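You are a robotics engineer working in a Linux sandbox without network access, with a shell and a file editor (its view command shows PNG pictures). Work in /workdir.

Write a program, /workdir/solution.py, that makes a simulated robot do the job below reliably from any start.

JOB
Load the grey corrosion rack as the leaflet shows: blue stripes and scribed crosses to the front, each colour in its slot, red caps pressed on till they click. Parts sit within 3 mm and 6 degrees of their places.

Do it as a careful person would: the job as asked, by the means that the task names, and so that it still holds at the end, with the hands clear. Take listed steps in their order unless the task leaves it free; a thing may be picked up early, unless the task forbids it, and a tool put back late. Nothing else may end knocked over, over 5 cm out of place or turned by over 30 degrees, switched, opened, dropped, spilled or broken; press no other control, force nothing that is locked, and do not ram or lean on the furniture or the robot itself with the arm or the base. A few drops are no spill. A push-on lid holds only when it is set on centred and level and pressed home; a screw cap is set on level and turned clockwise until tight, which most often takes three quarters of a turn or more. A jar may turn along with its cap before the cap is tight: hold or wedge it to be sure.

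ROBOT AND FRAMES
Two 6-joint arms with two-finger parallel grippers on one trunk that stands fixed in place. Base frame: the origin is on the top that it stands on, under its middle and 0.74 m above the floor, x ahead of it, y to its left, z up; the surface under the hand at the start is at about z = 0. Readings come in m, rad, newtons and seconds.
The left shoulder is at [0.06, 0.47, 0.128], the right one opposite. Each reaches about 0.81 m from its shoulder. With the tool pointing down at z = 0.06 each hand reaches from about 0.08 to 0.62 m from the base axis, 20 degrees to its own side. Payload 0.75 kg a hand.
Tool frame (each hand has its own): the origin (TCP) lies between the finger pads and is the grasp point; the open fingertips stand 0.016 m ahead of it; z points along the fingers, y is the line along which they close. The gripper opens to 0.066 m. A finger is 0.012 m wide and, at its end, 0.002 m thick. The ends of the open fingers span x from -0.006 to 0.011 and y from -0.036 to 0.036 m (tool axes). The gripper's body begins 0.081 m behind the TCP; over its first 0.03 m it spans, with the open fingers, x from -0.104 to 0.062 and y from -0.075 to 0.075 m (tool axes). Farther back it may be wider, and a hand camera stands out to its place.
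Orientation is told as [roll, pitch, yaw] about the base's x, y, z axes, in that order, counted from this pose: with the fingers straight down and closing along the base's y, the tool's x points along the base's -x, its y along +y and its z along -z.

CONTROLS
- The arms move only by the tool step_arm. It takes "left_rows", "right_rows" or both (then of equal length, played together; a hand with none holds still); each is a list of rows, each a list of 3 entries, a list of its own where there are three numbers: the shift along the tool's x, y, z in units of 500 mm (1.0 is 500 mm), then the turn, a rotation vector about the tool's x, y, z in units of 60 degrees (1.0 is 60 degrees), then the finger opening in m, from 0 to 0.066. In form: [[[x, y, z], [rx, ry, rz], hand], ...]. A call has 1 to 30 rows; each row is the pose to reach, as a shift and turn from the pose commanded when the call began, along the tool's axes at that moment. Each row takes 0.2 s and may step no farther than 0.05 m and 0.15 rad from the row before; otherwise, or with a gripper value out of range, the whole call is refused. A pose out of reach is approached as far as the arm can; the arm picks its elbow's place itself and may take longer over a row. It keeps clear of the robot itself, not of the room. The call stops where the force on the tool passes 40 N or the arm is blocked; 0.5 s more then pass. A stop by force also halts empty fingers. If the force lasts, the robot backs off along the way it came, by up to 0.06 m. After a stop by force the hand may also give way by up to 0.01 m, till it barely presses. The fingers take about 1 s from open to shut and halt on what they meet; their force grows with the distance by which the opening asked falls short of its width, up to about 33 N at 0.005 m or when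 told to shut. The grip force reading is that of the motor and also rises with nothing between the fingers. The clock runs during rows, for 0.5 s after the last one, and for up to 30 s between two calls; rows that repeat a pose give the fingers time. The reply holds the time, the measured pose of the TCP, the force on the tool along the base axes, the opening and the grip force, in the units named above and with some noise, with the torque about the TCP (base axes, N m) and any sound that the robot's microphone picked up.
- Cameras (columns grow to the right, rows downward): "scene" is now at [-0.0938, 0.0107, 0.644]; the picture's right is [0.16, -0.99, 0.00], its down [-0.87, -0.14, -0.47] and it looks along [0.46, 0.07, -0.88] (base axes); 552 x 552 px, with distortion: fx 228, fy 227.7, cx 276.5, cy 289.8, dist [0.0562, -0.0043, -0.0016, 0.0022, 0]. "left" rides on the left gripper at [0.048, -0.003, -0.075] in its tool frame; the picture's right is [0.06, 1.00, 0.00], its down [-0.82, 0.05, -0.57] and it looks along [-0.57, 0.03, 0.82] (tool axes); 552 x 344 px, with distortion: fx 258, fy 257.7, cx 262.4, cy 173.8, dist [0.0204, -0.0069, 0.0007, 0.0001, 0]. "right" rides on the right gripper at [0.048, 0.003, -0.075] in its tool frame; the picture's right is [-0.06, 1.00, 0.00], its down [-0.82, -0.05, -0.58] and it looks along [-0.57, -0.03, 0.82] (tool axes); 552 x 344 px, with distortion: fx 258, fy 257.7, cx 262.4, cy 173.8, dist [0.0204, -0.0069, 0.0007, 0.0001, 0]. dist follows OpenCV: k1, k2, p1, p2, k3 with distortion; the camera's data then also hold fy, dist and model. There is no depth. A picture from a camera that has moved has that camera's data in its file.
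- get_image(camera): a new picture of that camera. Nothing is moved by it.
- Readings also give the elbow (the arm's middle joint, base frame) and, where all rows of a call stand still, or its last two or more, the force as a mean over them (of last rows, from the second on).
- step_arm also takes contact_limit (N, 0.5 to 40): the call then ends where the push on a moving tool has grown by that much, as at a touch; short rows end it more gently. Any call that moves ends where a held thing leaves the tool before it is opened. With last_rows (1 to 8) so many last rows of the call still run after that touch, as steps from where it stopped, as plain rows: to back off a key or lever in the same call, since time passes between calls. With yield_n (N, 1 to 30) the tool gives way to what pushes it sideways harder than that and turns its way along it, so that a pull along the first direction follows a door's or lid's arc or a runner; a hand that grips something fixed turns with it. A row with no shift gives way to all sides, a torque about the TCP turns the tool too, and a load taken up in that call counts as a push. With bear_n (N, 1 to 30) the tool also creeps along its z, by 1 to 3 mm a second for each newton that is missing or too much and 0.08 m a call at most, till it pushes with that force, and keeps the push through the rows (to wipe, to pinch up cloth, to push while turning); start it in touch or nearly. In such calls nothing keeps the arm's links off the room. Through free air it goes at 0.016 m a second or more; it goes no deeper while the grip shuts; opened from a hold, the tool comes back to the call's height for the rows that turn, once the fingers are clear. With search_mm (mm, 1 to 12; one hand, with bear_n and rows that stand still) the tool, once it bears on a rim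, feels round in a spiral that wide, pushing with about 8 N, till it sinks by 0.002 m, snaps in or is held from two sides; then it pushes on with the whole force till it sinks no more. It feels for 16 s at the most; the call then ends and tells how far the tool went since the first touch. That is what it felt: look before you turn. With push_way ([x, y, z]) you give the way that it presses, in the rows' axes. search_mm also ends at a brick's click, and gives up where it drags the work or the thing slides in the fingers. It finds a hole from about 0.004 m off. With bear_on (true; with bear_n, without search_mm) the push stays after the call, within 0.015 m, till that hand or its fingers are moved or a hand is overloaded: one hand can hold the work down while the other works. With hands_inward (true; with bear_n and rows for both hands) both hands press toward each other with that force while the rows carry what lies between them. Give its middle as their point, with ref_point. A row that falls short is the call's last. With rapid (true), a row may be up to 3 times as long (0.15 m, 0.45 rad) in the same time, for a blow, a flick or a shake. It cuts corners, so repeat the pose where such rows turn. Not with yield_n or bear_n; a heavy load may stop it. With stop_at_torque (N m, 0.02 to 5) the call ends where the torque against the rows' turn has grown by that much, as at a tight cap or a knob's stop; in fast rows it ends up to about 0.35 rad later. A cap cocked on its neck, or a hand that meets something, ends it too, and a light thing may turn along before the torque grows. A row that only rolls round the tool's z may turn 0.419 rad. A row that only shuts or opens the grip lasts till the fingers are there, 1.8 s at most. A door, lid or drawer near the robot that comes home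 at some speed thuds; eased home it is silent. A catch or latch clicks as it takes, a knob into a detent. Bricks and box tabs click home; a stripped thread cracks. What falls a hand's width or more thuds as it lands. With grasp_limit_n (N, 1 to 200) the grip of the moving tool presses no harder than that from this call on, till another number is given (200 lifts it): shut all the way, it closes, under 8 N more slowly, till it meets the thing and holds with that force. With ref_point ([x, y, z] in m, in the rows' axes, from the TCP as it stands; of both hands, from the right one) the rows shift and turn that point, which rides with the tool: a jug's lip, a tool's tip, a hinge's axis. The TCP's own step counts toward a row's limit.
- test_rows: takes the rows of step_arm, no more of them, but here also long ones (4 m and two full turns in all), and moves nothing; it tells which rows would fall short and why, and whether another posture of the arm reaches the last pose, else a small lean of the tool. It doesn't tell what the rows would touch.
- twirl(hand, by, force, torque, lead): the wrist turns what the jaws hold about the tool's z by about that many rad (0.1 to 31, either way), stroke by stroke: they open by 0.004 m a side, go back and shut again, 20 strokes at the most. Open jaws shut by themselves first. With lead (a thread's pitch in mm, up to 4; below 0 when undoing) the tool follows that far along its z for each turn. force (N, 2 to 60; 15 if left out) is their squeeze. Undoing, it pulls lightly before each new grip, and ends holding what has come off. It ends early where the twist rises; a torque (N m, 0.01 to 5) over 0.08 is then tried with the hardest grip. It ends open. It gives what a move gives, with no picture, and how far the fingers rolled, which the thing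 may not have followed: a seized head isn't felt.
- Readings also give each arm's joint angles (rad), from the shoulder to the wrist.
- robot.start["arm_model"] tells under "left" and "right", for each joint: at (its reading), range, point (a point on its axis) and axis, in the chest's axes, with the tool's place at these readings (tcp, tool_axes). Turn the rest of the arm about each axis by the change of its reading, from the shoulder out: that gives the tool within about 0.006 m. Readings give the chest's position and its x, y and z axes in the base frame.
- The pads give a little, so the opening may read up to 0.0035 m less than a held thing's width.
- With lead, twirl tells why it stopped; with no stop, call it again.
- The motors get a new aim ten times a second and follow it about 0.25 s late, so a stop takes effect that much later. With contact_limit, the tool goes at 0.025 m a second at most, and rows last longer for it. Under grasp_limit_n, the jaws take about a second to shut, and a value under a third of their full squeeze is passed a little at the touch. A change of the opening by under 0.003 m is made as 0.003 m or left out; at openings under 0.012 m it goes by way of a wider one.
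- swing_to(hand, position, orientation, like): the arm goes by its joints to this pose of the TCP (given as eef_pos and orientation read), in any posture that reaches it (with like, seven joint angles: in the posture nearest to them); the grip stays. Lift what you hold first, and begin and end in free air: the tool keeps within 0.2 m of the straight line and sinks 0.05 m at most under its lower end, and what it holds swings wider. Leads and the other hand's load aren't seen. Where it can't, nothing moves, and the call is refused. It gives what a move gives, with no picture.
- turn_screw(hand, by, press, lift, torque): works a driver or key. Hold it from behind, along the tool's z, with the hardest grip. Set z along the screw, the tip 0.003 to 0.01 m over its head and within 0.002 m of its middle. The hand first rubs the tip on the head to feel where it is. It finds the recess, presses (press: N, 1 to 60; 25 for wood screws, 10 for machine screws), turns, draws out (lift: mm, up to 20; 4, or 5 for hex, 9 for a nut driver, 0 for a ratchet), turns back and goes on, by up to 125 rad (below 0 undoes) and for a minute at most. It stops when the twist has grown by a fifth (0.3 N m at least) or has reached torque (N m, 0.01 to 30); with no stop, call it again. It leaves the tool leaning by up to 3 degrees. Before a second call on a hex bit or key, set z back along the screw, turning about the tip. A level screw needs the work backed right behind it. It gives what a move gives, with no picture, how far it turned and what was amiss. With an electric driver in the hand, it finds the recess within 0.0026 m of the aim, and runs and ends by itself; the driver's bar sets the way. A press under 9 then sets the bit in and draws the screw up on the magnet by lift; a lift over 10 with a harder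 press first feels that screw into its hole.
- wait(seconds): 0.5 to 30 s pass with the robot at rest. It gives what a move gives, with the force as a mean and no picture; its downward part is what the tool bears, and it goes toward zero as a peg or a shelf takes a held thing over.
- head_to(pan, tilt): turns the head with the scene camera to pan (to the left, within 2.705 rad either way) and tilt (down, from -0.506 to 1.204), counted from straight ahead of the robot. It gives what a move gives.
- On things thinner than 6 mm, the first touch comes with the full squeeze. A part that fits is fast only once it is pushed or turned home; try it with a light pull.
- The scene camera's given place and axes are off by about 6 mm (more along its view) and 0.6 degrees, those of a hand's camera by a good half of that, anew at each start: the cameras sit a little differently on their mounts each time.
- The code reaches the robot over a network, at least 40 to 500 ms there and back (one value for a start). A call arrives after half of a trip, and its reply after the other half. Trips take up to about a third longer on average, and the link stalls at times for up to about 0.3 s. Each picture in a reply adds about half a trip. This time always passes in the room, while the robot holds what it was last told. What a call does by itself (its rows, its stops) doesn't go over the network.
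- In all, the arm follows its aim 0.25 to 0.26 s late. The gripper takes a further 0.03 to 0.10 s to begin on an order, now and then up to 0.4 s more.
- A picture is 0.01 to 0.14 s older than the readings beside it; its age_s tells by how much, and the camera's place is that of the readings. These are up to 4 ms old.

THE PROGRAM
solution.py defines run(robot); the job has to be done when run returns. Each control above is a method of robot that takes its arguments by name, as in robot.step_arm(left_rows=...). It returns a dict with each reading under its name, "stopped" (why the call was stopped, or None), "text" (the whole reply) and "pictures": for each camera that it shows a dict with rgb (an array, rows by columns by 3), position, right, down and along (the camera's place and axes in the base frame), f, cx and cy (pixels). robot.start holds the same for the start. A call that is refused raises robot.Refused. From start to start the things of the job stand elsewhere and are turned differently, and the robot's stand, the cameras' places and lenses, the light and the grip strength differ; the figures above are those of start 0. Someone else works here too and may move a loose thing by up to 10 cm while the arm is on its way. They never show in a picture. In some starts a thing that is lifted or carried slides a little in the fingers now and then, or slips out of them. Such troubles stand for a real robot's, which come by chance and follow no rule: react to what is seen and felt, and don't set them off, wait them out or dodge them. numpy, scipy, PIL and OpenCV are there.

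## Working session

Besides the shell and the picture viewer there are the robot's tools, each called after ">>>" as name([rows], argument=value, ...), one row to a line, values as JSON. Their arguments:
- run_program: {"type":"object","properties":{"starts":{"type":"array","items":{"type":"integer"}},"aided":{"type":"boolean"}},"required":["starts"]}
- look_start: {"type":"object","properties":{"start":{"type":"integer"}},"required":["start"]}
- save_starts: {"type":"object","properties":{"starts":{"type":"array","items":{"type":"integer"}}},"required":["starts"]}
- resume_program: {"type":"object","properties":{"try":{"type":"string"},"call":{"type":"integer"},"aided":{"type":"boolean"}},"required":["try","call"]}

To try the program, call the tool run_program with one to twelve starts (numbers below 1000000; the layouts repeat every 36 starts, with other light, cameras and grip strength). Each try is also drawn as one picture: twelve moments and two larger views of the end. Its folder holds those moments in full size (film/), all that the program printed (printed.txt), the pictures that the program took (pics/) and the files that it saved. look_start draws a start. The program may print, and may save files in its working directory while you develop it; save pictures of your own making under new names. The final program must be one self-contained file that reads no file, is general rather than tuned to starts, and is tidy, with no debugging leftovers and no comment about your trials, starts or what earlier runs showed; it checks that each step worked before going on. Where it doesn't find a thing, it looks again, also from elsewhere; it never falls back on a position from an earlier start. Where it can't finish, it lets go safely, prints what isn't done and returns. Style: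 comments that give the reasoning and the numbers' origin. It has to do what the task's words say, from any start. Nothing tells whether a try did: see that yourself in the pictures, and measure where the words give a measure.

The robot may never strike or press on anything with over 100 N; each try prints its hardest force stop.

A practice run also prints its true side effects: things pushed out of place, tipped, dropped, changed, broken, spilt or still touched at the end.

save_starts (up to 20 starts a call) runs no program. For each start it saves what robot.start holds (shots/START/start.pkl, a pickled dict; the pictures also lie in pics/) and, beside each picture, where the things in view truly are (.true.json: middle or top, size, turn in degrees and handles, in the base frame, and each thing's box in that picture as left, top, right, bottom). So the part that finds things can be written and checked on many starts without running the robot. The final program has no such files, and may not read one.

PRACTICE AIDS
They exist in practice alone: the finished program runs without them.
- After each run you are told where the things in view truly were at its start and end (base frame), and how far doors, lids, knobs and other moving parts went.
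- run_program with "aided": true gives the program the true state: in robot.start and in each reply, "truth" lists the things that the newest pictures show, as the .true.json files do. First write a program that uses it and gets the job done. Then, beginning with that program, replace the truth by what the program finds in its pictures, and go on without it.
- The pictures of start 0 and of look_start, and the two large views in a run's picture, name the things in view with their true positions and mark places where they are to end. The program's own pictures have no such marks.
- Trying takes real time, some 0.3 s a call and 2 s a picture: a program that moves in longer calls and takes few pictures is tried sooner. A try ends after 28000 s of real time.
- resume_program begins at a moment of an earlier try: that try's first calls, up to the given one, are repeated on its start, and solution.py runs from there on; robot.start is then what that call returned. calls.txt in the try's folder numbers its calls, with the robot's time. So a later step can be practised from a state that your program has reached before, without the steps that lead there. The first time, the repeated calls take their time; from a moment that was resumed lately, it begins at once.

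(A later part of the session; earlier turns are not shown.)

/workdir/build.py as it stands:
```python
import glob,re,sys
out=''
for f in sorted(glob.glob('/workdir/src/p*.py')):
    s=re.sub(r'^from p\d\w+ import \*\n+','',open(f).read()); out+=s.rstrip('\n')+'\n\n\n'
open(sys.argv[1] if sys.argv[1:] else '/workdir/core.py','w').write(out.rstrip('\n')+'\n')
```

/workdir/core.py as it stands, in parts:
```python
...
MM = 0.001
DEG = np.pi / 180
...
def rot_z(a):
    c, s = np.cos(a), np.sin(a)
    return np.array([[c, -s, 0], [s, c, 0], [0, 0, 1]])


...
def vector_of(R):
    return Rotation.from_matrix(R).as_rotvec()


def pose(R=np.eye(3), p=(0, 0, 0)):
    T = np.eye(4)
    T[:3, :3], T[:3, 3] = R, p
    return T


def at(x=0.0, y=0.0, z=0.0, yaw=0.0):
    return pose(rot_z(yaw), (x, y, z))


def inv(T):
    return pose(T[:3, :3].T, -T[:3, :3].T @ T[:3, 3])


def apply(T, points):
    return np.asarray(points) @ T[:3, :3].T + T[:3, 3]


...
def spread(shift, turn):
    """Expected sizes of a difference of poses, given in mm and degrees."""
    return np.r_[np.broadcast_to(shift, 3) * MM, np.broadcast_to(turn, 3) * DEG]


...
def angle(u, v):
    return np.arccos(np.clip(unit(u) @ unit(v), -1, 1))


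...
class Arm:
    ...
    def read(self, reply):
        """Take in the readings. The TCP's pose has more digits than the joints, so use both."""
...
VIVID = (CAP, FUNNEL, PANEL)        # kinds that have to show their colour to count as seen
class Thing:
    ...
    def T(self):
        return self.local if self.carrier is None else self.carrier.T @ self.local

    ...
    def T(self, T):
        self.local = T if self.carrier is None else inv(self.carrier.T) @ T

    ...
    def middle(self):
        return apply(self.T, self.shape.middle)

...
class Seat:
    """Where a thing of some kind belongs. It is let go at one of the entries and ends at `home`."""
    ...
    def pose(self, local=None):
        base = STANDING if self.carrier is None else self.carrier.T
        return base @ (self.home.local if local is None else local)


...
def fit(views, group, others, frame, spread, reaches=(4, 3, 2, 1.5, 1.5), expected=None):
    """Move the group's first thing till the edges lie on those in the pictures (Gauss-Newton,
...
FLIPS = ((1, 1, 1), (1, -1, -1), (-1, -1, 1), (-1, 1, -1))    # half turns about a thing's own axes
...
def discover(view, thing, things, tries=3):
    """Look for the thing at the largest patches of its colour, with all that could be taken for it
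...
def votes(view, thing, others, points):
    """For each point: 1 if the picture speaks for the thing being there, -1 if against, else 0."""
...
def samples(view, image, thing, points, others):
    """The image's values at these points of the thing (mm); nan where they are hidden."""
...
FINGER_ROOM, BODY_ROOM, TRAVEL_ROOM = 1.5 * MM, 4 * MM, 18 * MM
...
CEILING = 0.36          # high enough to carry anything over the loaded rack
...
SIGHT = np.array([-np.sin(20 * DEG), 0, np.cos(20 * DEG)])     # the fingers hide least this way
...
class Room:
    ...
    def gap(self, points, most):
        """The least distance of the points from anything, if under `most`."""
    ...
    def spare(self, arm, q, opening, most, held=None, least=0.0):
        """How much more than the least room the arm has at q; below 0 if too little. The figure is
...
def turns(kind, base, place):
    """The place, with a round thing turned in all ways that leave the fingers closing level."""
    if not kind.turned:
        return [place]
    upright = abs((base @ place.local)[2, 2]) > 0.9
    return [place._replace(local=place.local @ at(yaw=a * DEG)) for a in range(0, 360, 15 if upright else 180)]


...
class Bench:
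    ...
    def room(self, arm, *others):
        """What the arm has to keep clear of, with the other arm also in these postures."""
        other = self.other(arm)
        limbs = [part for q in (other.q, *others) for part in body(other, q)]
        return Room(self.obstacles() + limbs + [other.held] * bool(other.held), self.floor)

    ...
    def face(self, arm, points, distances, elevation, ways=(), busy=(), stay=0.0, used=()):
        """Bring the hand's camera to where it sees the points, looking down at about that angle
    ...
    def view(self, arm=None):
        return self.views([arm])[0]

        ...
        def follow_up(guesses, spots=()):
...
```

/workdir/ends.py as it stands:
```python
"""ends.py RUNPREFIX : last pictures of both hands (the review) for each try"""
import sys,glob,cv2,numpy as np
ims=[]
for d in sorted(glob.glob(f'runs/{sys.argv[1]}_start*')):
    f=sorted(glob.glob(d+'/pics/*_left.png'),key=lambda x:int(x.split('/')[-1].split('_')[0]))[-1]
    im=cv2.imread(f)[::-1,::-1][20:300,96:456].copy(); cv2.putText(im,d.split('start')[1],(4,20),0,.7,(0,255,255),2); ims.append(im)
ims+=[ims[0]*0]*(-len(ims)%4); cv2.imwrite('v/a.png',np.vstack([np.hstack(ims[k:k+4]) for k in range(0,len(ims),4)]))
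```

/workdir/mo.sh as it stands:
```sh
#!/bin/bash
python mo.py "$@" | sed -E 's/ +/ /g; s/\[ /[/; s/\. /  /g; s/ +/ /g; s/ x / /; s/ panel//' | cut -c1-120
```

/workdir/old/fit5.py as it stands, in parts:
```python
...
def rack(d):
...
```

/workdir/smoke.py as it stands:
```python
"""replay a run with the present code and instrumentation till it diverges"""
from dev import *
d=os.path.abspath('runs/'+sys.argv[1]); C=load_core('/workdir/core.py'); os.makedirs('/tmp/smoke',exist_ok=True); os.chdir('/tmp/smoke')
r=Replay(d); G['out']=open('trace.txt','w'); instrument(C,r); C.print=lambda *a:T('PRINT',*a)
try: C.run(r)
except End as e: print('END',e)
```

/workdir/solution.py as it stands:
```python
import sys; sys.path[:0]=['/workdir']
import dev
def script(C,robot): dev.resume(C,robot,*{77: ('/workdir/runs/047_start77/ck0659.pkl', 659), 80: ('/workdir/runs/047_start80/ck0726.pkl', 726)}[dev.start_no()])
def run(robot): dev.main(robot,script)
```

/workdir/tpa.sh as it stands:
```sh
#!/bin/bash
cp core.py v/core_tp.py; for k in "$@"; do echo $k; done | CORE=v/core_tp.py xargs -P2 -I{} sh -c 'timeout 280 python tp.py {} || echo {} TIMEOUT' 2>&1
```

```bash
cd /workdir && cp core.py v/core_before_tidy.py && python pa.py <<'E'
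@@ 1
from collections import Counter, namedtuple
====
"""Loads the corrosion rack in the order of its leaflet: rods, caps, tubes, funnels, bars, panels.

The arms' readings are degrees off and the seats leave under a millimetre, so everything rests on
the cameras. Each thing has a model whose edges are fitted to the pictures. The arms are first
calibrated by looking at the rack. Each part is then measured just before it is taken, and again
with both hands' cameras as it hovers over its seat; it is lowered in, and looked at once more
after it has been let go. A step that does not come out as intended raises Trouble; the job then
takes stock, looks for whatever has been moved or dropped, and goes on from there.
"""

from collections import Counter, namedtuple
@@ 3
        self.swivel = swivel        # how far it may be turned from facing the robot, degrees



====
        self.swivel = swivel        # how far it may be turned from facing the robot, degrees


@@ 5
but resting


FLIPS
====
but resting
FLIPS
@@ 5
VOTE_WEIGHT = 1.5
====
VOTE_WEIGHT = 1.5       # of a part's colour against its outline, when it may lie anyhow
@@ 5
    grids = [np.where(inside, -0.5, votes(view, thing, others, points) if thing.kind in VIVID else 0.0) for view in views]
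    grids = [gaussian_filter(grid.reshape(size), 0.5) for grid in grids]
====
    grids = [votes(view, thing, others, points) if thing.kind in VIVID else 0.0 for view in views]
    grids = [gaussian_filter(np.where(inside, -0.5, grid).reshape(size), 0.5) for grid in grids]
@@ 5
            yield from (pose(turns[k] * flip, middles[k]) @ at(*-shape.middle) for flip in FLIPS[:4 - 2 * thing.kind.turned])
====
            for flip in FLIPS[:2] if thing.kind.turned else FLIPS:
                yield pose(turns[k] * flip, middles[k]) @ at(*-shape.middle)
@@ 5
    (front, middle, rear), blue = ([samples(view, image, bar, slots + (x, 0, 0), others + view.limbs) for x in (-7, 0, 7)]
                                   for image in (np.log(view.rgb.sum(-1) + 12), view.colours["blue"]))
====
    (front, middle, rear), blue = (
        [samples(view, image, bar, slots + (x, 0, 0), others + view.limbs) for x in (-7, 0, 7)]
        for image in (np.log(view.rgb.sum(-1) + 12), view.colours["blue"]))
@@ 6
            # Nothing else may lie between the fingers either, as it would be caught along.
            if spare < 0 or not share and room.spare(arm, q, grasp.grip.width * MM, 0, least=-FINGER_ROOM) < -FINGER_ROOM:
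                return np.inf
====
            if spare < 0:
                return np.inf
            # Nothing else may lie between the fingers either, as it would be caught along.
            if not share and room.spare(arm, q, grasp.grip.width * MM, 0, least=-FINGER_ROOM) < -FINGER_ROOM:
                return np.inf
@@ 6
    for length, way in product((0.03, 0.06, 0.09), [rot_z(a * DEG)[:, 0] for a in range(0, 360, 30)]):
        if min(room.gap(skin + way * s, 2 * MM) for s in np.linspace(0.005, length, 8)) < min(room.gap(skin, 2 * MM), 1.9 * MM):
====
    needed = min(room.gap(skin, 2 * MM), 1.9 * MM)      # it may touch something, but not get closer
    for length, way in product((0.03, 0.06, 0.09), [rot_z(a * DEG)[:, 0] for a in range(0, 360, 30)]):
        if min(room.gap(skin + way * s, 2 * MM) for s in np.linspace(0.005, length, 8)) < needed:
@@ 6
        ends = [(seat, False)] if held else [(seat, False), (source, True)] if source else [(self.here, True), (seat, False)]
====
        ends = [(seat, False), (source, True)] if source else [(self.here, True)] * (not held) + [(seat, False)]
@@ 6
own axis

CEILING
====
own axis
CEILING
@@ 7
[1.5 * MM] * 3]



====
[1.5 * MM] * 3]


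@@ 7
        if stay and angle(middle - eye, arm.T[:3, :3] @ SIGHT) < 0.25 and np.linalg.norm(middle - eye) < 1.2 * max(distances):
====
        aimed = angle(middle - eye, arm.T[:3, :3] @ SIGHT) < 0.25
        if stay and aimed and np.linalg.norm(middle - eye) < 1.2 * max(distances):
@@ 7
            for _, spot in sorted(found, key=lambda f: np.linalg.norm((f[1] - last)[:2]) - 0.15 * f[0])[:3 + len(spots)]:
====
            found.sort(key=lambda find: np.linalg.norm((find[1] - last)[:2]) - 0.15 * find[0])
            for _, spot in found[:3 + len(spots)]:
@@ 7
            if self.face(arm, spot[None], (0.26, 0.32), 70) and follow_up(discover(self.view(arm), thing, self.things, 5)):
                return True
====
            if self.face(arm, spot[None], (0.26, 0.32), 70):
                if follow_up(discover(self.view(arm), thing, self.things, 5)):
                    return True
@@ 8
        home = thing.T
        return fit(views, [thing], self.things, home @ at(z=thing.seat.home.depth / 2), spread(shift, turn), expected=home)[0]
====
        pivot = thing.T @ at(z=thing.seat.home.depth / 2)
        return fit(views, [thing], self.things, pivot, spread(shift, turn))[0]
@@ 8
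            drift += np.linalg.lstsq(J, np.r_[(apply(arm.T, tip) - spot) * (1, 1, 0), vector_of(arm.T[:3, :3] @ R.T)], rcond=None)[0]
====
            astray = np.r_[(apply(arm.T, tip) - spot) * (1, 1, 0), vector_of(arm.T[:3, :3] @ R.T)]
            drift += np.linalg.lstsq(J, astray, rcond=None)[0]
@@ 8
class Fitter(Bench):

====
class Fitter(Bench):
    """Takes one part and puts it into one seat."""

@@ 7
class Bench:
====
class Bench:
    """Keeps track of where all things are, and moves the arms among them."""

@@ 9
class Job(Fitter):
====
class Job(Fitter):
    """Decides what is to be done next, and recovers from mishaps."""

@@ 2
class Arm:
====
class Arm:
    """One arm, moved by joint aims; q and T are its joint readings and its TCP's true pose."""

@@ 4
class View:
====
class View:
    """A picture with its camera's lens and pose T; `free` marks the pixels that may be used."""

@@ 9
                        cost = np.hypot(*(self.rack.middle - (x, y, 0))[:2]) + 0.3 * np.hypot(*(thing.middle - (x, y, 0))[:2])
                        found.append((cost + 0.1 * (rest[2, 2] < 0.9), Seat(kind, carrier, inv(carrier.T) @ T if carrier else T, 0)))
====
                        to_rack, to_thing = (np.hypot(*(t.middle[:2] - (x, y))) for t in (self.rack, thing))
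                        seat = Seat(kind, carrier, inv(carrier.T) @ T if carrier else T, 0)
                        found.append((to_rack + 0.3 * to_thing + 0.1 * (rest[2, 2] < 0.9), seat))
@@ 9
            options = [(cost + 30 * np.linalg.norm(step) + 2 * sum(angle(step, s) < 0.3 for s in thing.shoved), arm, q, step)
====
            repeats = lambda step: sum(angle(step, earlier) < 0.3 for earlier in thing.shoved)
            options = [(cost + 30 * np.linalg.norm(step) + 2 * repeats(step), arm, q, step)
@@ 5
    if thing.colour == "black":
        mask &= 
====
    if thing.colour == "black":
        # On the dark rack, only true black stands out.
        mask &= 
@@ 7
        guesses, last, tried = discover(scene, thing, self.things, 5), thing.last_seen, []
====
        guesses, last = discover(scene, thing, self.things, 5), thing.last_seen
@@ 7
        finds = []

====
        tried, finds = [], []

E
diff v/core_before_tidy.py core.py | grep -c '^[<>]'; awk 'length>120' core.py | wc -l; python - <<'E'
L=open('/workdir/core.py').read().split('\n'); print('triple',[i+1 for i in range(len(L)-3) if L[i]==L[i+1]==L[i+2]==''])
E
diff v/core_before_tidy.py core.py | grep -A6 -B3 'class \|FLIPS =\|CEILING =\|tried, finds' | head -90
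```

```text
78
0
triple []
2231c2249
<         finds = []
---
>         tried, finds = [], []
2238c2256,2257
<             for _, spot in sorted(found, key=lambda f: np.linalg.norm((f[1] - last)[:2]) - 0.15 * f[0])[:3 + len(spots)]:
---
>             found.sort(key=lambda find: np.linalg.norm((find[1] - last)[:2]) - 0.15 * find[0])
>             for _, spot in found[:3 + len(spots)]:
2255,2256c2274,2276
```

```bash
cd /workdir && python smoke.py 024_start12; ./tpa.sh 0 | tail -1; B="59 85"; ./mo.sh $B; python build.py /workdir/solution.py && cp solution.py v/final_a.py && python -c "
import importlib.util as u; s=u.spec_from_file_location('s','/workdir/solution.py'); m=u.module_from_spec(s); s.loader.exec_module(m); print(m.run)"; grep -n "open(\|import \|/workdir\|print(" solution.py; md5sum solution.py
```

```text
END 79 wanted swing_to None
0 rR2 rR1 cR4 cR2 tL2 tR0 fL1 fR1 bL3 bL1 pL3 pL1 pL1 pL3 pL0 pL0 pL1 pL1 cpu 33
59 5/20 black 0.26->0.67 [273 210 55.] [0.08, -0.83, 0.55] x[1.0, 0.1, 0.1] seat askew moved 20 13s
85 7/77 black 0.32->0.86 [415 404 1.] [0.99, 0.15, 0.0] x[0.0, -0.0, -1.0] moved 0 13s
<function run at 0x7fc86cb162a0>
11:from collections import Counter, namedtuple
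12:from copy import copy
13:from itertools import product
15:import cv2
16:import numpy as np
17:from scipy.ndimage import gaussian_filter, map_coordinates, maximum_filter
18:from scipy.spatial.transform import Rotation
2970:                print(f"Trying again, as {trouble}.")
2979:                print(f"Looking again, as {trouble}.")
3009:                    print(f"While leaving, {trouble}.")
3013:            return print("Not done: the whole job.")
3015:        print("Not done: " + ", ".join(undone) + "." if undone else "The rack is loaded.")
3024:        print(f"Giving up, as {trouble}.")
c62137af038a75a45f5ee70de78dcbc0  solution.py
```

>>> run_program(starts=[1008,1009,1010,1011,1012,1013])

```text
start 1008: the program ran to its end; ended at 979 s after 639 calls; force stops 0; side effects: none; picture: runs/050_start1008/film.png
truly, at the start (base frame, m): slotted bar middle [0.429, 0.463, 0.011], turned -95.0 degrees; slotted bar middle [0.513, 0.424, 0.011], turned -92.0 degrees; scribed panel middle [0.277, 0.519, 0.051], turned -68.0 degrees; scribed panel middle [0.218, 0.496, 0.051], turned -68.0 degrees; scribed panel middle [0.322, 0.408, 0.051], turned -68.0 degrees; scribed panel middle [0.262, 0.384, 0.051], turned -68.0 degrees; scribed panel middle [0.344, 0.352, 0.051], turned -68.0 degrees; scribed panel middle [0.284, 0.328, 0.051], turned -68.0 degrees; scribed panel middle [0.299, 0.464, 0.051], turned -68.0 degrees; scribed panel middle [0.24, 0.44, 0.051], turned -68.0 degrees; rod sample middle [0.163, -0.244, 0.057], turned -95.0 degrees; measuring tube middle [0.328, -0.185, 0.06], turned -95.0 degrees; fog funnel middle [0.218, -0.155, 0.046], turned 176.0 degrees; rod sample middle [0.159, -0.294, 0.057], turned -95.0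 degrees; measuring tube middle [0.32, -0.28, 0.06], turned -95.0 degrees; fog funnel middle [0.475, -0.324, 0.036], turned -47.0 degrees
truly, at the end (base frame, m): slotted bar middle [0.288, 0.094, 0.034], turned -90.0 degrees; slotted bar middle [0.354, 0.095, 0.034], turned -90.0 degrees; scribed panel middle [0.297, 0.185, 0.064], turned -90.0 degrees; scribed panel middle [0.297, 0.124, 0.064], turned -90.0 degrees; scribed panel middle [0.363, 0.186, 0.064], turned -90.0 degrees; scribed panel middle [0.297, 0.004, 0.064], turned -90.0 degrees; scribed panel middle [0.297, 0.065, 0.064], turned -90.0 degrees; scribed panel middle [0.363, 0.126, 0.064], turned -90.0 degrees; scribed panel middle [0.363, 0.066, 0.064], turned -90.0 degrees; scribed panel middle [0.363, 0.004, 0.064], turned -90.0 degrees; rod sample middle [0.43, 0.06, 0.07], turned -134.0 degrees; measuring tube middle [0.43, 0.207, 0.073], turned -89.0 degrees; fog funnel middle [0.43, 0.207, 0.121], turned -139.0 degrees; rod sample middle [0.43, 0.13, 0.07], turned -165.0 degrees; measuring tube middle [0.43, -0.017, 0.073], turned -90.0 degrees; fog funnel middle [0.43, -0.017, 0.121], turned -17.0 degrees
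The rack is loaded.

start 1009: the program ran to its end; ended at 1171 s after 699 calls; force stops 0; side effects: none; picture: runs/050_start1009/film.png
truly, at the start (base frame, m): slotted bar middle [0.333, 0.36, 0.011], turned -113.0 degrees; slotted bar middle [0.476, 0.316, 0.011], turned -85.0 degrees; scribed panel middle [0.209, 0.295, 0.051], turned -92.0 degrees; scribed panel middle [0.146, 0.297, 0.051], turned -92.0 degrees; scribed panel middle [0.204, 0.175, 0.051], turned -92.0 degrees; scribed panel middle [0.14, 0.177, 0.051], turned -92.0 degrees; scribed panel middle [0.202, 0.115, 0.051], turned -92.0 degrees; scribed panel middle [0.138, 0.117, 0.051], turned -92.0 degrees; scribed panel middle [0.207, 0.235, 0.051], turned -92.0 degrees; scribed panel middle [0.143, 0.237, 0.051], turned -92.0 degrees; rod sample middle [0.23, -0.349, 0.057], turned -76.0 degrees; measuring tube middle [0.367, -0.239, 0.06], turned -76.0 degrees; fog funnel middle [0.518, -0.457, 0.036], turned -146.0 degrees; rod sample middle [0.243, -0.398, 0.057], turned -76.0 degrees; measuring tube middle [0.391, -0.332, 0.06], turned -76.0 degrees; fog funnel middle [0.488, -0.325, 0.036], turned 0.0 degrees
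truly, at the end (base frame, m): slotted bar middle [0.288, -0.006, 0.034], turned -90.0 degrees; slotted bar middle [0.354, -0.005, 0.034], turned -90.0 degrees; scribed panel middle [0.298, 0.084, 0.064], turned -90.0 degrees; scribed panel middle [0.298, 0.024, 0.064], turned -90.0 degrees; scribed panel middle [0.297, -0.036, 0.064], turned -90.0 degrees; scribed panel middle [0.297, -0.096, 0.064], turned -90.0 degrees; scribed panel middle [0.364, 0.085, 0.064], turned -90.0 degrees; scribed panel middle [0.364, 0.025, 0.064], turned -90.0 degrees; scribed panel middle [0.364, -0.035, 0.064], turned -90.0 degrees; scribed panel middle [0.364, -0.096, 0.064], turned -90.0 degrees; rod sample middle [0.43, 0.03, 0.07], turned 15.0 degrees; measuring tube middle [0.43, 0.107, 0.073], turned 45.0 degrees; fog funnel middle [0.43, 0.107, 0.121], turned 6.0 degrees; rod sample middle [0.43, -0.04, 0.07], turned -30.0 degrees; measuring tube middle [0.43, -0.117, 0.073], turned -45.0 degrees; fog funnel middle [0.43, -0.117, 0.12], turned 15.0 degrees
Trying again, as the fingers closed to 0 mm on the cap.
The rack is loaded.

start 1010: the program ran to its end; ended at 1266 s after 667 calls; force stops 0; side effects: none; picture: runs/050_start1010/film.png
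truly, at the start (base frame, m): slotted bar middle [0.379, 0.317, 0.011], turned -94.0 degrees; slotted bar middle [0.45, 0.267, 0.011], turned -85.0 degrees; scribed panel middle [0.282, 0.391, 0.051], turned -100.0 degrees; scribed panel middle [0.219, 0.401, 0.051], turned -100.0 degrees; scribed panel middle [0.262, 0.272, 0.051], turned -100.0 degrees; scribed panel middle [0.199, 0.283, 0.051], turned -100.0 degrees; scribed panel middle [0.252, 0.213, 0.051], turned -100.0 degrees; scribed panel middle [0.189, 0.224, 0.051], turned -100.0 degrees; scribed panel middle [0.272, 0.332, 0.051], turned -100.0 degrees; scribed panel middle [0.209, 0.342, 0.051], turned -100.0 degrees; rod sample middle [0.207, -0.365, 0.057], turned -88.0 degrees; measuring tube middle [0.364, -0.286, 0.06], turned -88.0 degrees; fog funnel middle [0.563, -0.315, 0.036], turned 74.0 degrees; rod sample middle [0.209, -0.415, 0.057], turned -88.0 degrees; measuring tube middle [0.368, -0.382, 0.06], turned -88.0 degrees; fog funnel middle [0.283, -0.539, 0.036], turned 76.0 degrees
truly, at the end (base frame, m): slotted bar middle [0.304, -0.055, 0.034], turned -90.0 degrees; slotted bar middle [0.238, -0.055, 0.034], turned -90.0 degrees; scribed panel middle [0.247, 0.035, 0.064], turned -90.0 degrees; scribed panel middle [0.313, -0.145, 0.064], turned -90.0 degrees; scribed panel middle [0.248, -0.086, 0.064], turned -90.0 degrees; scribed panel middle [0.248, -0.146, 0.064], turned -90.0 degrees; scribed panel middle [0.313, 0.034, 0.064], turned -90.0 degrees; scribed panel middle [0.313, -0.026, 0.064], turned -90.0 degrees; scribed panel middle [0.313, -0.085, 0.064], turned -90.0 degrees; scribed panel middle [0.247, -0.025, 0.064], turned -90.0 degrees; rod sample middle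 [0.38, -0.02, 0.07], turned -120.0 degrees; measuring tube middle [0.38, 0.057, 0.073], turned -62.0 degrees; fog funnel middle [0.379, 0.057, 0.12], turned 119.0 degrees; rod sample middle [0.38, -0.09, 0.07], turned -59.0 degrees; measuring tube middle [0.38, -0.167, 0.073], turned -62.0 degrees; fog funnel middle [0.38, -0.167, 0.121], turned 137.0 degrees
The rack is loaded.

start 1011: the program ran to its end; ended at 1324 s after 772 calls; force stops 0; side effects: none; picture: runs/050_start1011/film.png
truly, at the start (base frame, m): slotted bar middle [0.411, 0.228, 0.011], turned -87.0 degrees; slotted bar middle [0.507, 0.187, 0.011], turned -87.0 degrees; scribed panel middle [0.248, 0.299, 0.051], turned -69.0 degrees; scribed panel middle [0.188, 0.276, 0.051], turned -69.0 degrees; scribed panel middle [0.291, 0.187, 0.051], turned -69.0 degrees; scribed panel middle [0.231, 0.164, 0.051], turned -69.0 degrees; scribed panel middle [0.312, 0.131, 0.051], turned -69.0 degrees; scribed panel middle [0.253, 0.108, 0.051], turned -69.0 degrees; scribed panel middle [0.269, 0.243, 0.051], turned -69.0 degrees; scribed panel middle [0.209, 0.22, 0.051], turned -69.0 degrees; rod sample middle [0.337, -0.408, 0.057], turned -92.0 degrees; measuring tube middle [0.5, -0.342, 0.06], turned -92.0 degrees; fog funnel middle [0.204, -0.376, 0.036], turned -63.0 degrees; rod sample middle [0.335, -0.458, 0.057], turned -92.0 degrees; measuring tube middle [0.496, -0.438, 0.06], turned -92.0 degrees; fog funnel middle [0.259, -0.582, 0.036], turned -12.0 degrees
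truly, at the end (base frame, m): slotted bar middle [0.354, -0.105, 0.034], turned -90.0 degrees; slotted bar middle [0.288, -0.105, 0.034], turned -90.0 degrees; scribed panel middle [0.297, -0.014, 0.064], turned -90.0 degrees; scribed panel middle [0.364, -0.194, 0.064], turned -90.0 degrees; scribed panel middle [0.297, -0.135, 0.064], turned -90.0 degrees; scribed panel middle [0.297, -0.195, 0.064], turned -90.0 degrees; scribed panel middle [0.363, -0.014, 0.064], turned -90.0 degrees; scribed panel middle [0.363, -0.074, 0.064], turned -90.0 degrees; scribed panel middle [0.363, -0.135, 0.064], turned -90.0 degrees; scribed panel middle [0.297, -0.075, 0.064], turned -90.0 degrees; rod sample middle [0.43, -0.07, 0.07], turned -83.0 degrees; measuring tube middle [0.43, 0.007, 0.073], turned -57.0 degrees; fog funnel middle [0.43, -0.217, 0.12], turned -59.0 degrees; rod sample middle [0.43, -0.14, 0.07], turned -43.0 degrees; measuring tube middle [0.43, -0.217, 0.073], turned -56.0 degrees; fog funnel middle [0.43, 0.007, 0.121], turned 107.0 degrees
Trying again, as the cap is not where it was.
Trying again, as the cap lies otherwise than it seemed.
Trying again, as the green panel has slid in the fingers.
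Trying again, as the green panel has slid in the fingers.
The rack is loaded.

start 1012: the program ran to its end; ended at 1368 s after 769 calls; force stops 0; side effects: none; picture: runs/050_start1012/film.png
truly, at the start (base frame, m): slotted bar middle [0.403, 0.31, 0.011], turned -101.0 degrees; slotted bar middle [0.516, 0.22, 0.011], turned -75.0 degrees; scribed panel middle [0.311, 0.342, 0.051], turned -86.0 degrees; scribed panel middle [0.247, 0.337, 0.051], turned -86.0 degrees; scribed panel middle [0.319, 0.222, 0.051], turned -86.0 degrees; scribed panel middle [0.255, 0.217, 0.051], turned -86.0 degrees; scribed panel middle [0.324, 0.162, 0.051], turned -86.0 degrees; scribed panel middle [0.26, 0.157, 0.051], turned -86.0 degrees; scribed panel middle [0.315, 0.282, 0.051], turned -86.0 degrees; scribed panel middle [0.251, 0.277, 0.051], turned -86.0 degrees; rod sample middle [0.291, -0.453, 0.057], turned -91.0 degrees; measuring tube middle [0.453, -0.384, 0.06], turned -91.0 degrees; fog funnel middle [0.201, -0.359, 0.036], turned -46.0 degrees; rod sample middle [0.29, -0.503, 0.057], turned -91.0 degrees; measuring tube middle [0.451, -0.48, 0.06], turned -91.0 degrees; fog funnel middle [0.462, -0.309, 0.036], turned 90.0 degrees
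truly, at the end (base frame, m): slotted bar middle [0.288, -0.105, 0.034], turned -90.0 degrees; slotted bar middle [0.354, -0.105, 0.034], turned -90.0 degrees; scribed panel middle [0.364, -0.135, 0.064], turned -90.0 degrees; scribed panel middle [0.364, -0.195, 0.064], turned -90.0 degrees; scribed panel middle [0.298, -0.135, 0.064], turned -90.0 degrees; scribed panel middle [0.298, -0.196, 0.064], turned -90.0 degrees; scribed panel middle [0.364, -0.015, 0.064], turned -90.0 degrees; scribed panel middle [0.364, -0.074, 0.064], turned -90.0 degrees; scribed panel middle [0.297, -0.014, 0.064], turned -90.0 degrees; scribed panel middle [0.297, -0.075, 0.064], turned -90.0 degrees; rod sample middle [0.43, -0.14, 0.07], turned -44.0 degrees; measuring tube middle [0.43, -0.217, 0.073], turned -74.0 degrees; fog funnel middle [0.43, -0.217, 0.121], turned -62.0 degrees; rod sample middle [0.43, -0.07, 0.07], turned -44.0 degrees; measuring tube middle [0.43, 0.007, 0.073], turned -30.0 degrees; fog funnel middle [0.43, 0.007, 0.121], turned 105.0 degrees
Trying again, as the cap is not where it was.
Trying again, as the cap lies otherwise than it seemed.
Trying again, as the green panel has slid in the fingers.
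Trying again, as the green panel has slid in the fingers.
The rack is loaded.

start 1013: the program ran to its end; ended at 1039 s after 662 calls; force stops 0; side effects: none; picture: runs/050_start1013/film.png
truly, at the start (base frame, m): slotted bar middle [0.428, 0.42, 0.011], turned -91.0 degrees; slotted bar middle [0.535, 0.496, 0.011], turned 66.0 degrees; scribed panel middle [0.356, 0.496, 0.051], turned -102.0 degrees; scribed panel middle [0.293, 0.509, 0.051], turned -102.0 degrees; scribed panel middle [0.331, 0.378, 0.051], turned -102.0 degrees; scribed panel middle [0.269, 0.391, 0.051], turned -102.0 degrees; scribed panel middle [0.319, 0.32, 0.051], turned -102.0 degrees; scribed panel middle [0.257, 0.333, 0.051], turned -102.0 degrees; scribed panel middle [0.343, 0.437, 0.051], turned -102.0 degrees; scribed panel middle [0.281, 0.45, 0.051], turned -102.0 degrees; rod sample middle [0.219, -0.224, 0.057], turned -95.0 degrees; measuring tube middle [0.385, -0.166, 0.06], turned -95.0 degrees; fog funnel middle [0.311, -0.405, 0.036], turned 118.0 degrees; rod sample middle [0.214, -0.274, 0.057], turned -95.0 degrees; measuring tube middle [0.376, -0.262, 0.06], turned -95.0 degrees; fog funnel middle [0.554, -0.24, 0.036], turned -39.0 degrees
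truly, at the end (base frame, m): slotted bar middle [0.354, 0.095, 0.034], turned -90.0 degrees; slotted bar middle [0.288, 0.095, 0.034], turned -90.0 degrees; scribed panel middle [0.297, 0.185, 0.064], turned -90.0 degrees; scribed panel middle [0.364, 0.006, 0.064], turned -90.0 degrees; scribed panel middle [0.297, 0.065, 0.064], turned -90.0 degrees; scribed panel middle [0.297, 0.005, 0.064], turned -90.0 degrees; scribed panel middle [0.364, 0.185, 0.064], turned -90.0 degrees; scribed panel middle [0.364, 0.124, 0.064], turned -90.0 degrees; scribed panel middle [0.364, 0.065, 0.064], turned -90.0 degrees; scribed panel middle [0.297, 0.125, 0.064], turned -90.0 degrees; rod sample middle [0.43, 0.13, 0.07], turned 1.0 degrees; measuring tube middle [0.43, 0.207, 0.073], turned -45.0 degrees; fog funnel middle [0.43, 0.207, 0.121], turned -152.0 degrees; rod sample middle [0.43, 0.06, 0.07], turned -60.0 degrees; measuring tube middle [0.43, -0.017, 0.073], turned -90.0 degrees; fog funnel middle [0.43, -0.017, 0.12], turned -25.0 degrees
The rack is loaded.
```

```bash
cd /workdir; python ends.py 050; for s in 1009 1011 1012; do echo $s; cat runs/050_start$s/printed.txt; done; ls runs/050_start1011; ls runs/050_start1011/film
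```

```text
1009
Trying again, as the fingers closed to 0 mm on the cap.
The rack is loaded.
1011
Trying again, as the cap is not where it was.
Trying again, as the cap lies otherwise than it seemed.
Trying again, as the green panel has slid in the fingers.
Trying again, as the green panel has slid in the fingers.
The rack is loaded.
1012
Trying again, as the cap is not where it was.
Trying again, as the cap lies otherwise than it seemed.
Trying again, as the green panel has slid in the fingers.
Trying again, as the green panel has slid in the fingers.
The rack is loaded.
calls.txt
film
film.png
pics
printed.txt
solution.py
00_0s.png
01_43s.png
02_84s.png
03_141s.png
04_223s.png
05_301s.png
06_479s.png
07_630s.png
08_777s.png
09_966s.png
10_1132s.png
11_1324s.png
```

View /workdir/v/a.png

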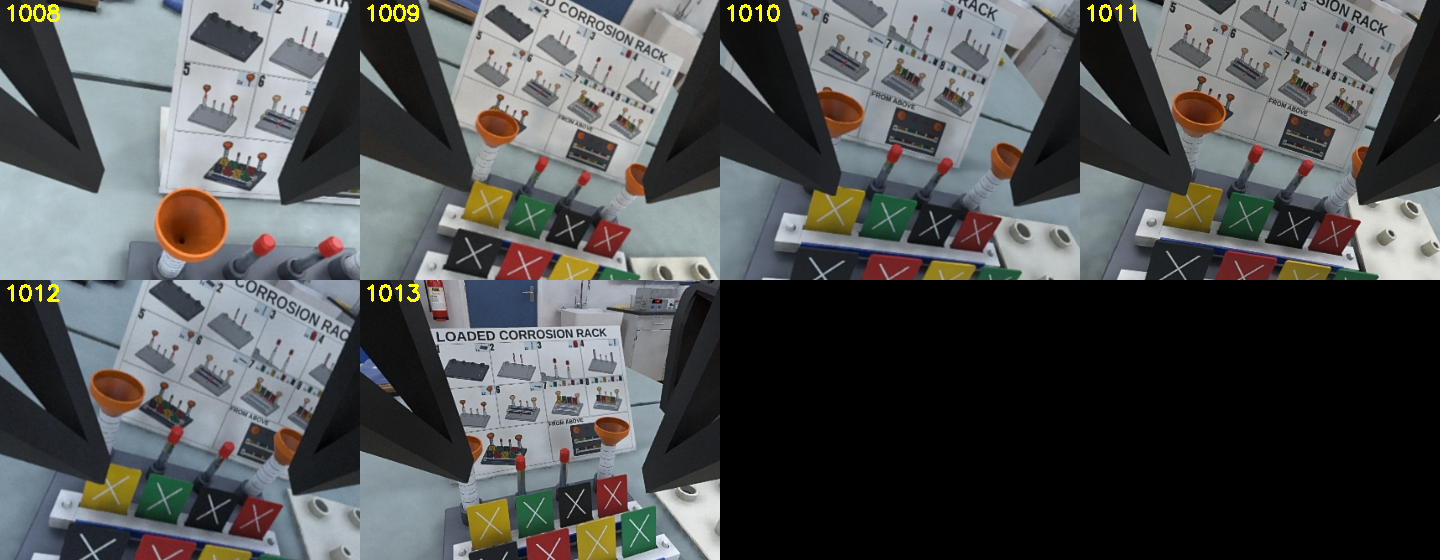

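```bash
cd /workdir && cat > endfilm.py <<'E'
import sys,glob,cv2,numpy as np
ims=[]
for d in sorted(glob.glob(f'runs/{sys.argv[1]}_start*')):
    im=cv2.imread(d+'/film.png'); print(im.shape); h,w=im.shape[:2]
    f=sorted(glob.glob(d+'/film/*.png'))[-1]; im=cv2.imread(f); print(im.shape)
    im=cv2.resize(im,(520,int(im.shape[0]*520/im.shape[1])),interpolation=cv2.INTER_AREA); cv2.putText(im,d.split('start')[1],(4,40),0,.7,(0,255,255),2); ims.append(im)
ims+=[ims[0]*0]*(-len(ims)%3); cv2.imwrite('v/a.png',np.vstack([np.hstack(ims[k:k+3]) for k in range(0,len(ims),3)]))
E
python endfilm.py 050 | head -2
```

```text
(1000, 1280, 3)
(400, 640, 3)
```

View /workdir/runs/050_start1008/film.png

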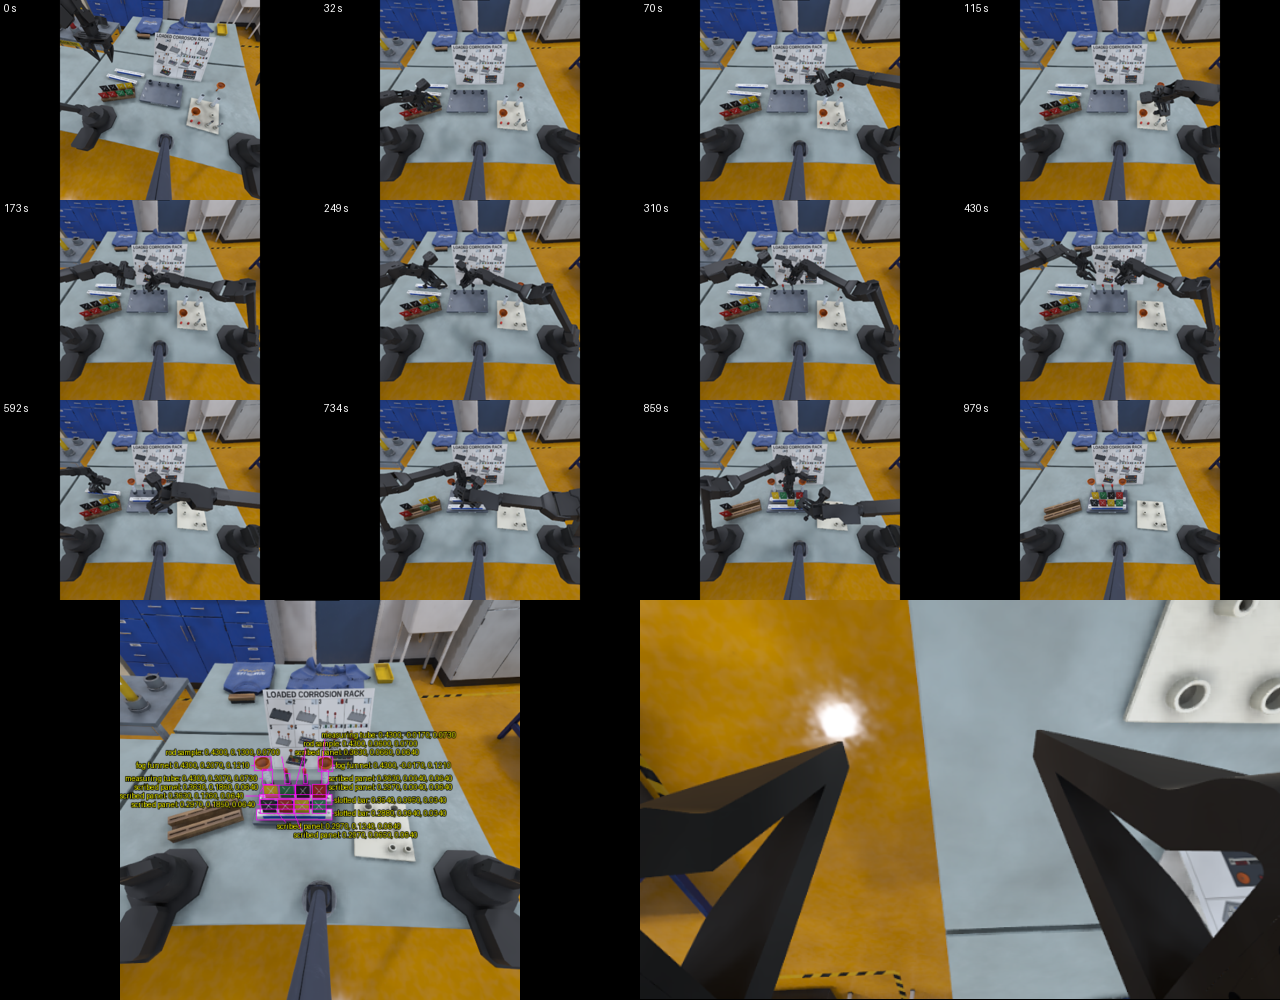

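```bash
cd /workdir && ls runs/050_start1011/pics | grep png | tr '\n' ' ' | sed 's/\.png//g; s/_left/L/g; s/_right/R/g; s/_scene/S/g' | cut -c1-1500; echo; ls runs/050_start1012/pics | grep scene.png | tr '\n' ' '; echo; ls runs/050_start1009/pics | grep scene.png | tr '\n' ' '; head -5 runs/050_start1011/calls.txt; ls -d runs/*start39 runs/*start40 runs/*start3 runs/*start4; grep -h PRINT runs/*start39/trace.txt runs/*start40/trace.txt | cut -c1-120
```

```text
000L 000R 000S 009S 014L 019L 024L 029L 034L 039L 044L 051R 056R 061R 066R 071R 076R 081R 085S 089R 092R 098R 108R 109L 117R 118L 124R 125L 130R 139R 140L 147R 148L 153R 154L 159R 164S 168R 171R 175R 181R 185R 195R 196L 207R 208L 215R 216L 221R 222L 227R 228L 241R 249R 250L 257R 258L 263R 264L 268R 269L 286R 295R 296L 304R 305L 310R 311L 317R 325R 326L 333R 334L 339R 340L 345R 353R 354L 360R 361L 366R 367L 371R 376R 383R 384L 390R 391L 396R 397L 400L 403L 406L 412L 420L 421R 427L 428R 435L 436R 442R 449R 450L 455R 456L 460R 461L 465R 466L 470R 471L 475R 476L 483R 484L 491L 498L 499R 507L 508R 514L 515R 519L 522L 526L 534L 535R 544L 545R 550L 551R 557R 567R 568L 575R 576L 582R 583L 589L 597L 598R 604L 605R 610L 611R 618R 625R 626L 633R 634L 640R 641L 644R 645L 651R 652L 657R 658L 667R 668L 673R 674L 679R 688R 689L 697R 698L 703R 704L 709R 719R 720L 727R 728L 733R 734L 740L 748L 749R 758L 759R 764L 765R 770L 777L 778R 786L 787R 792L 793R 798L 807L 808R 814L 815R 820L 821R 828L 829R 

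000_scene.png 009_scene.png 085_scene.png 164_scene.png 
000_scene.png 009_scene.png 086_scene.png 225_scene.png 1 0.8 s swing_to
2 1.7 s swing_to
3 5.9 s step_arm
4 10.1 s step_arm
5 11.4 s head_to
runs/008_start3
runs/008_start4
runs/015_start3
runs/016_start3
runs/017_start3
runs/019_start4
runs/020_start4
runs/022_start4
runs/036_start39
runs/036_start40grep: runs/*start39/trace.txt: No such file or directory
grep: runs/*start40/trace.txt: No such file or directory
```

```bash
cd /workdir && cat > pm.py <<'E'
import sys,cv2,numpy as np
ims=[]
for a in sys.argv[2:]:
    s,n=a.split(':'); f=f'runs/{sys.argv[1]}_start{s}/pics/{int(n[:-1]):03d}_{dict(L="left",R="right",S="scene")[n[-1]]}.png'
    im=cv2.imread(f)
    im=im[100:444] if n[-1]=='S' else im[::-1,::-1]
    im=cv2.resize(im,(386,240),interpolation=cv2.INTER_AREA); cv2.putText(im,a,(4,20),0,.6,(0,255,255),2); ims.append(im)
ims+=[ims[0]*0]*(-len(ims)%4); cv2.imwrite('v/a.png',np.vstack([np.hstack(ims[k:k+4]) for k in range(0,len(ims),4)]))
E
python pm.py 050 1011:85S 1011:159R 1011:164S 1011:181R 1011:449R 1011:455R 1011:460R 1011:465R 1011:470R 1011:475R 1011:483R 1011:499R 1011:641L 1011:645L 1011:652L 1011:658L
```

```text
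(no output)
```

View /workdir/v/a.png

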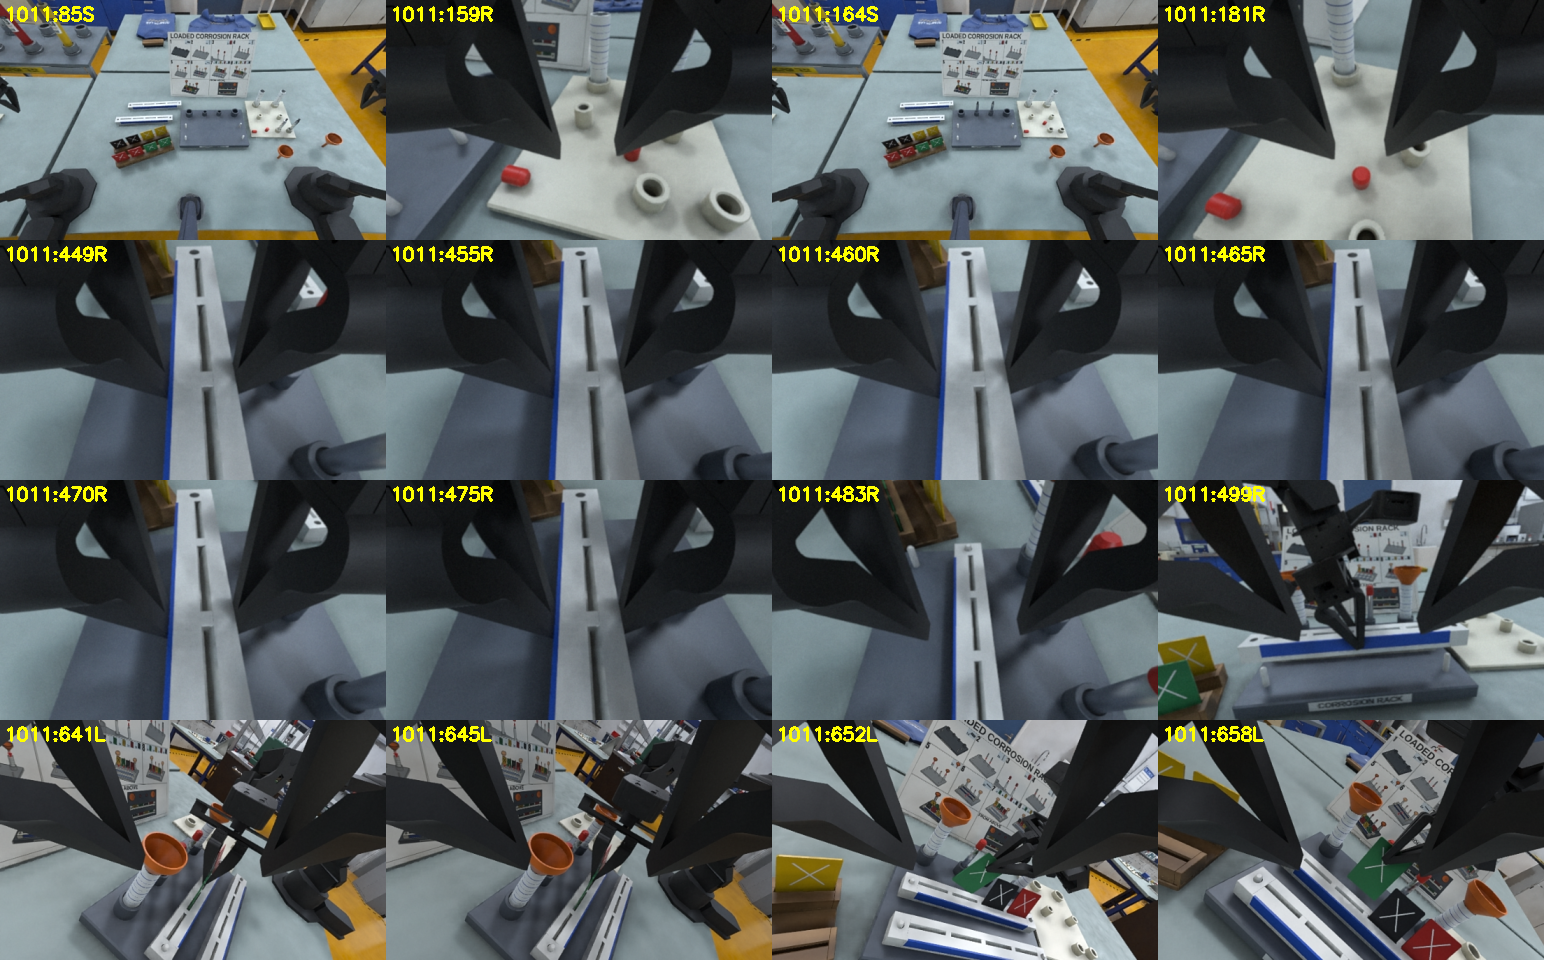

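```bash
cd /workdir && md5sum solution.py v/final_a.py && wc -l solution.py && ls | head -80
```

```text
c62137af038a75a45f5ee70de78dcbc0  solution.py
c62137af038a75a45f5ee70de78dcbc0  v/final_a.py
3026 solution.py
__pycache__
al.py
bh.py
bq.py
bs.py
build.py
bv.py
cal.py
capv.py
coll.py
core.py
crop.py
dev.py
e2.py
ed.py
endfilm.py
ends.py
fm.py
fm2.py
hq.py
hs.py
hz.py
inj.py
ins.py
jl.py
jl2.py
lay.py
lf.py
loc.py
m4.py
mh.py
mkinj.sh
mklay.py
mo.py
mo.sh
mont.py
old
ov
ovw.sh
ovz.py
pa.py
pics
pm.py
q.py
q2.py
q3.py
res.py
rp.py
runs
shots
shw.py
sl.py
sl2.py
sl3.py
smoke.py
solution.py
src
st.py
st2.py
start0
sv.py
t.py
t1.py
t2.py
t27.py
t3.py
tc.py
td.py
tips.py
tp.py
tp2.py
tpa.sh
tr.sh
v
```

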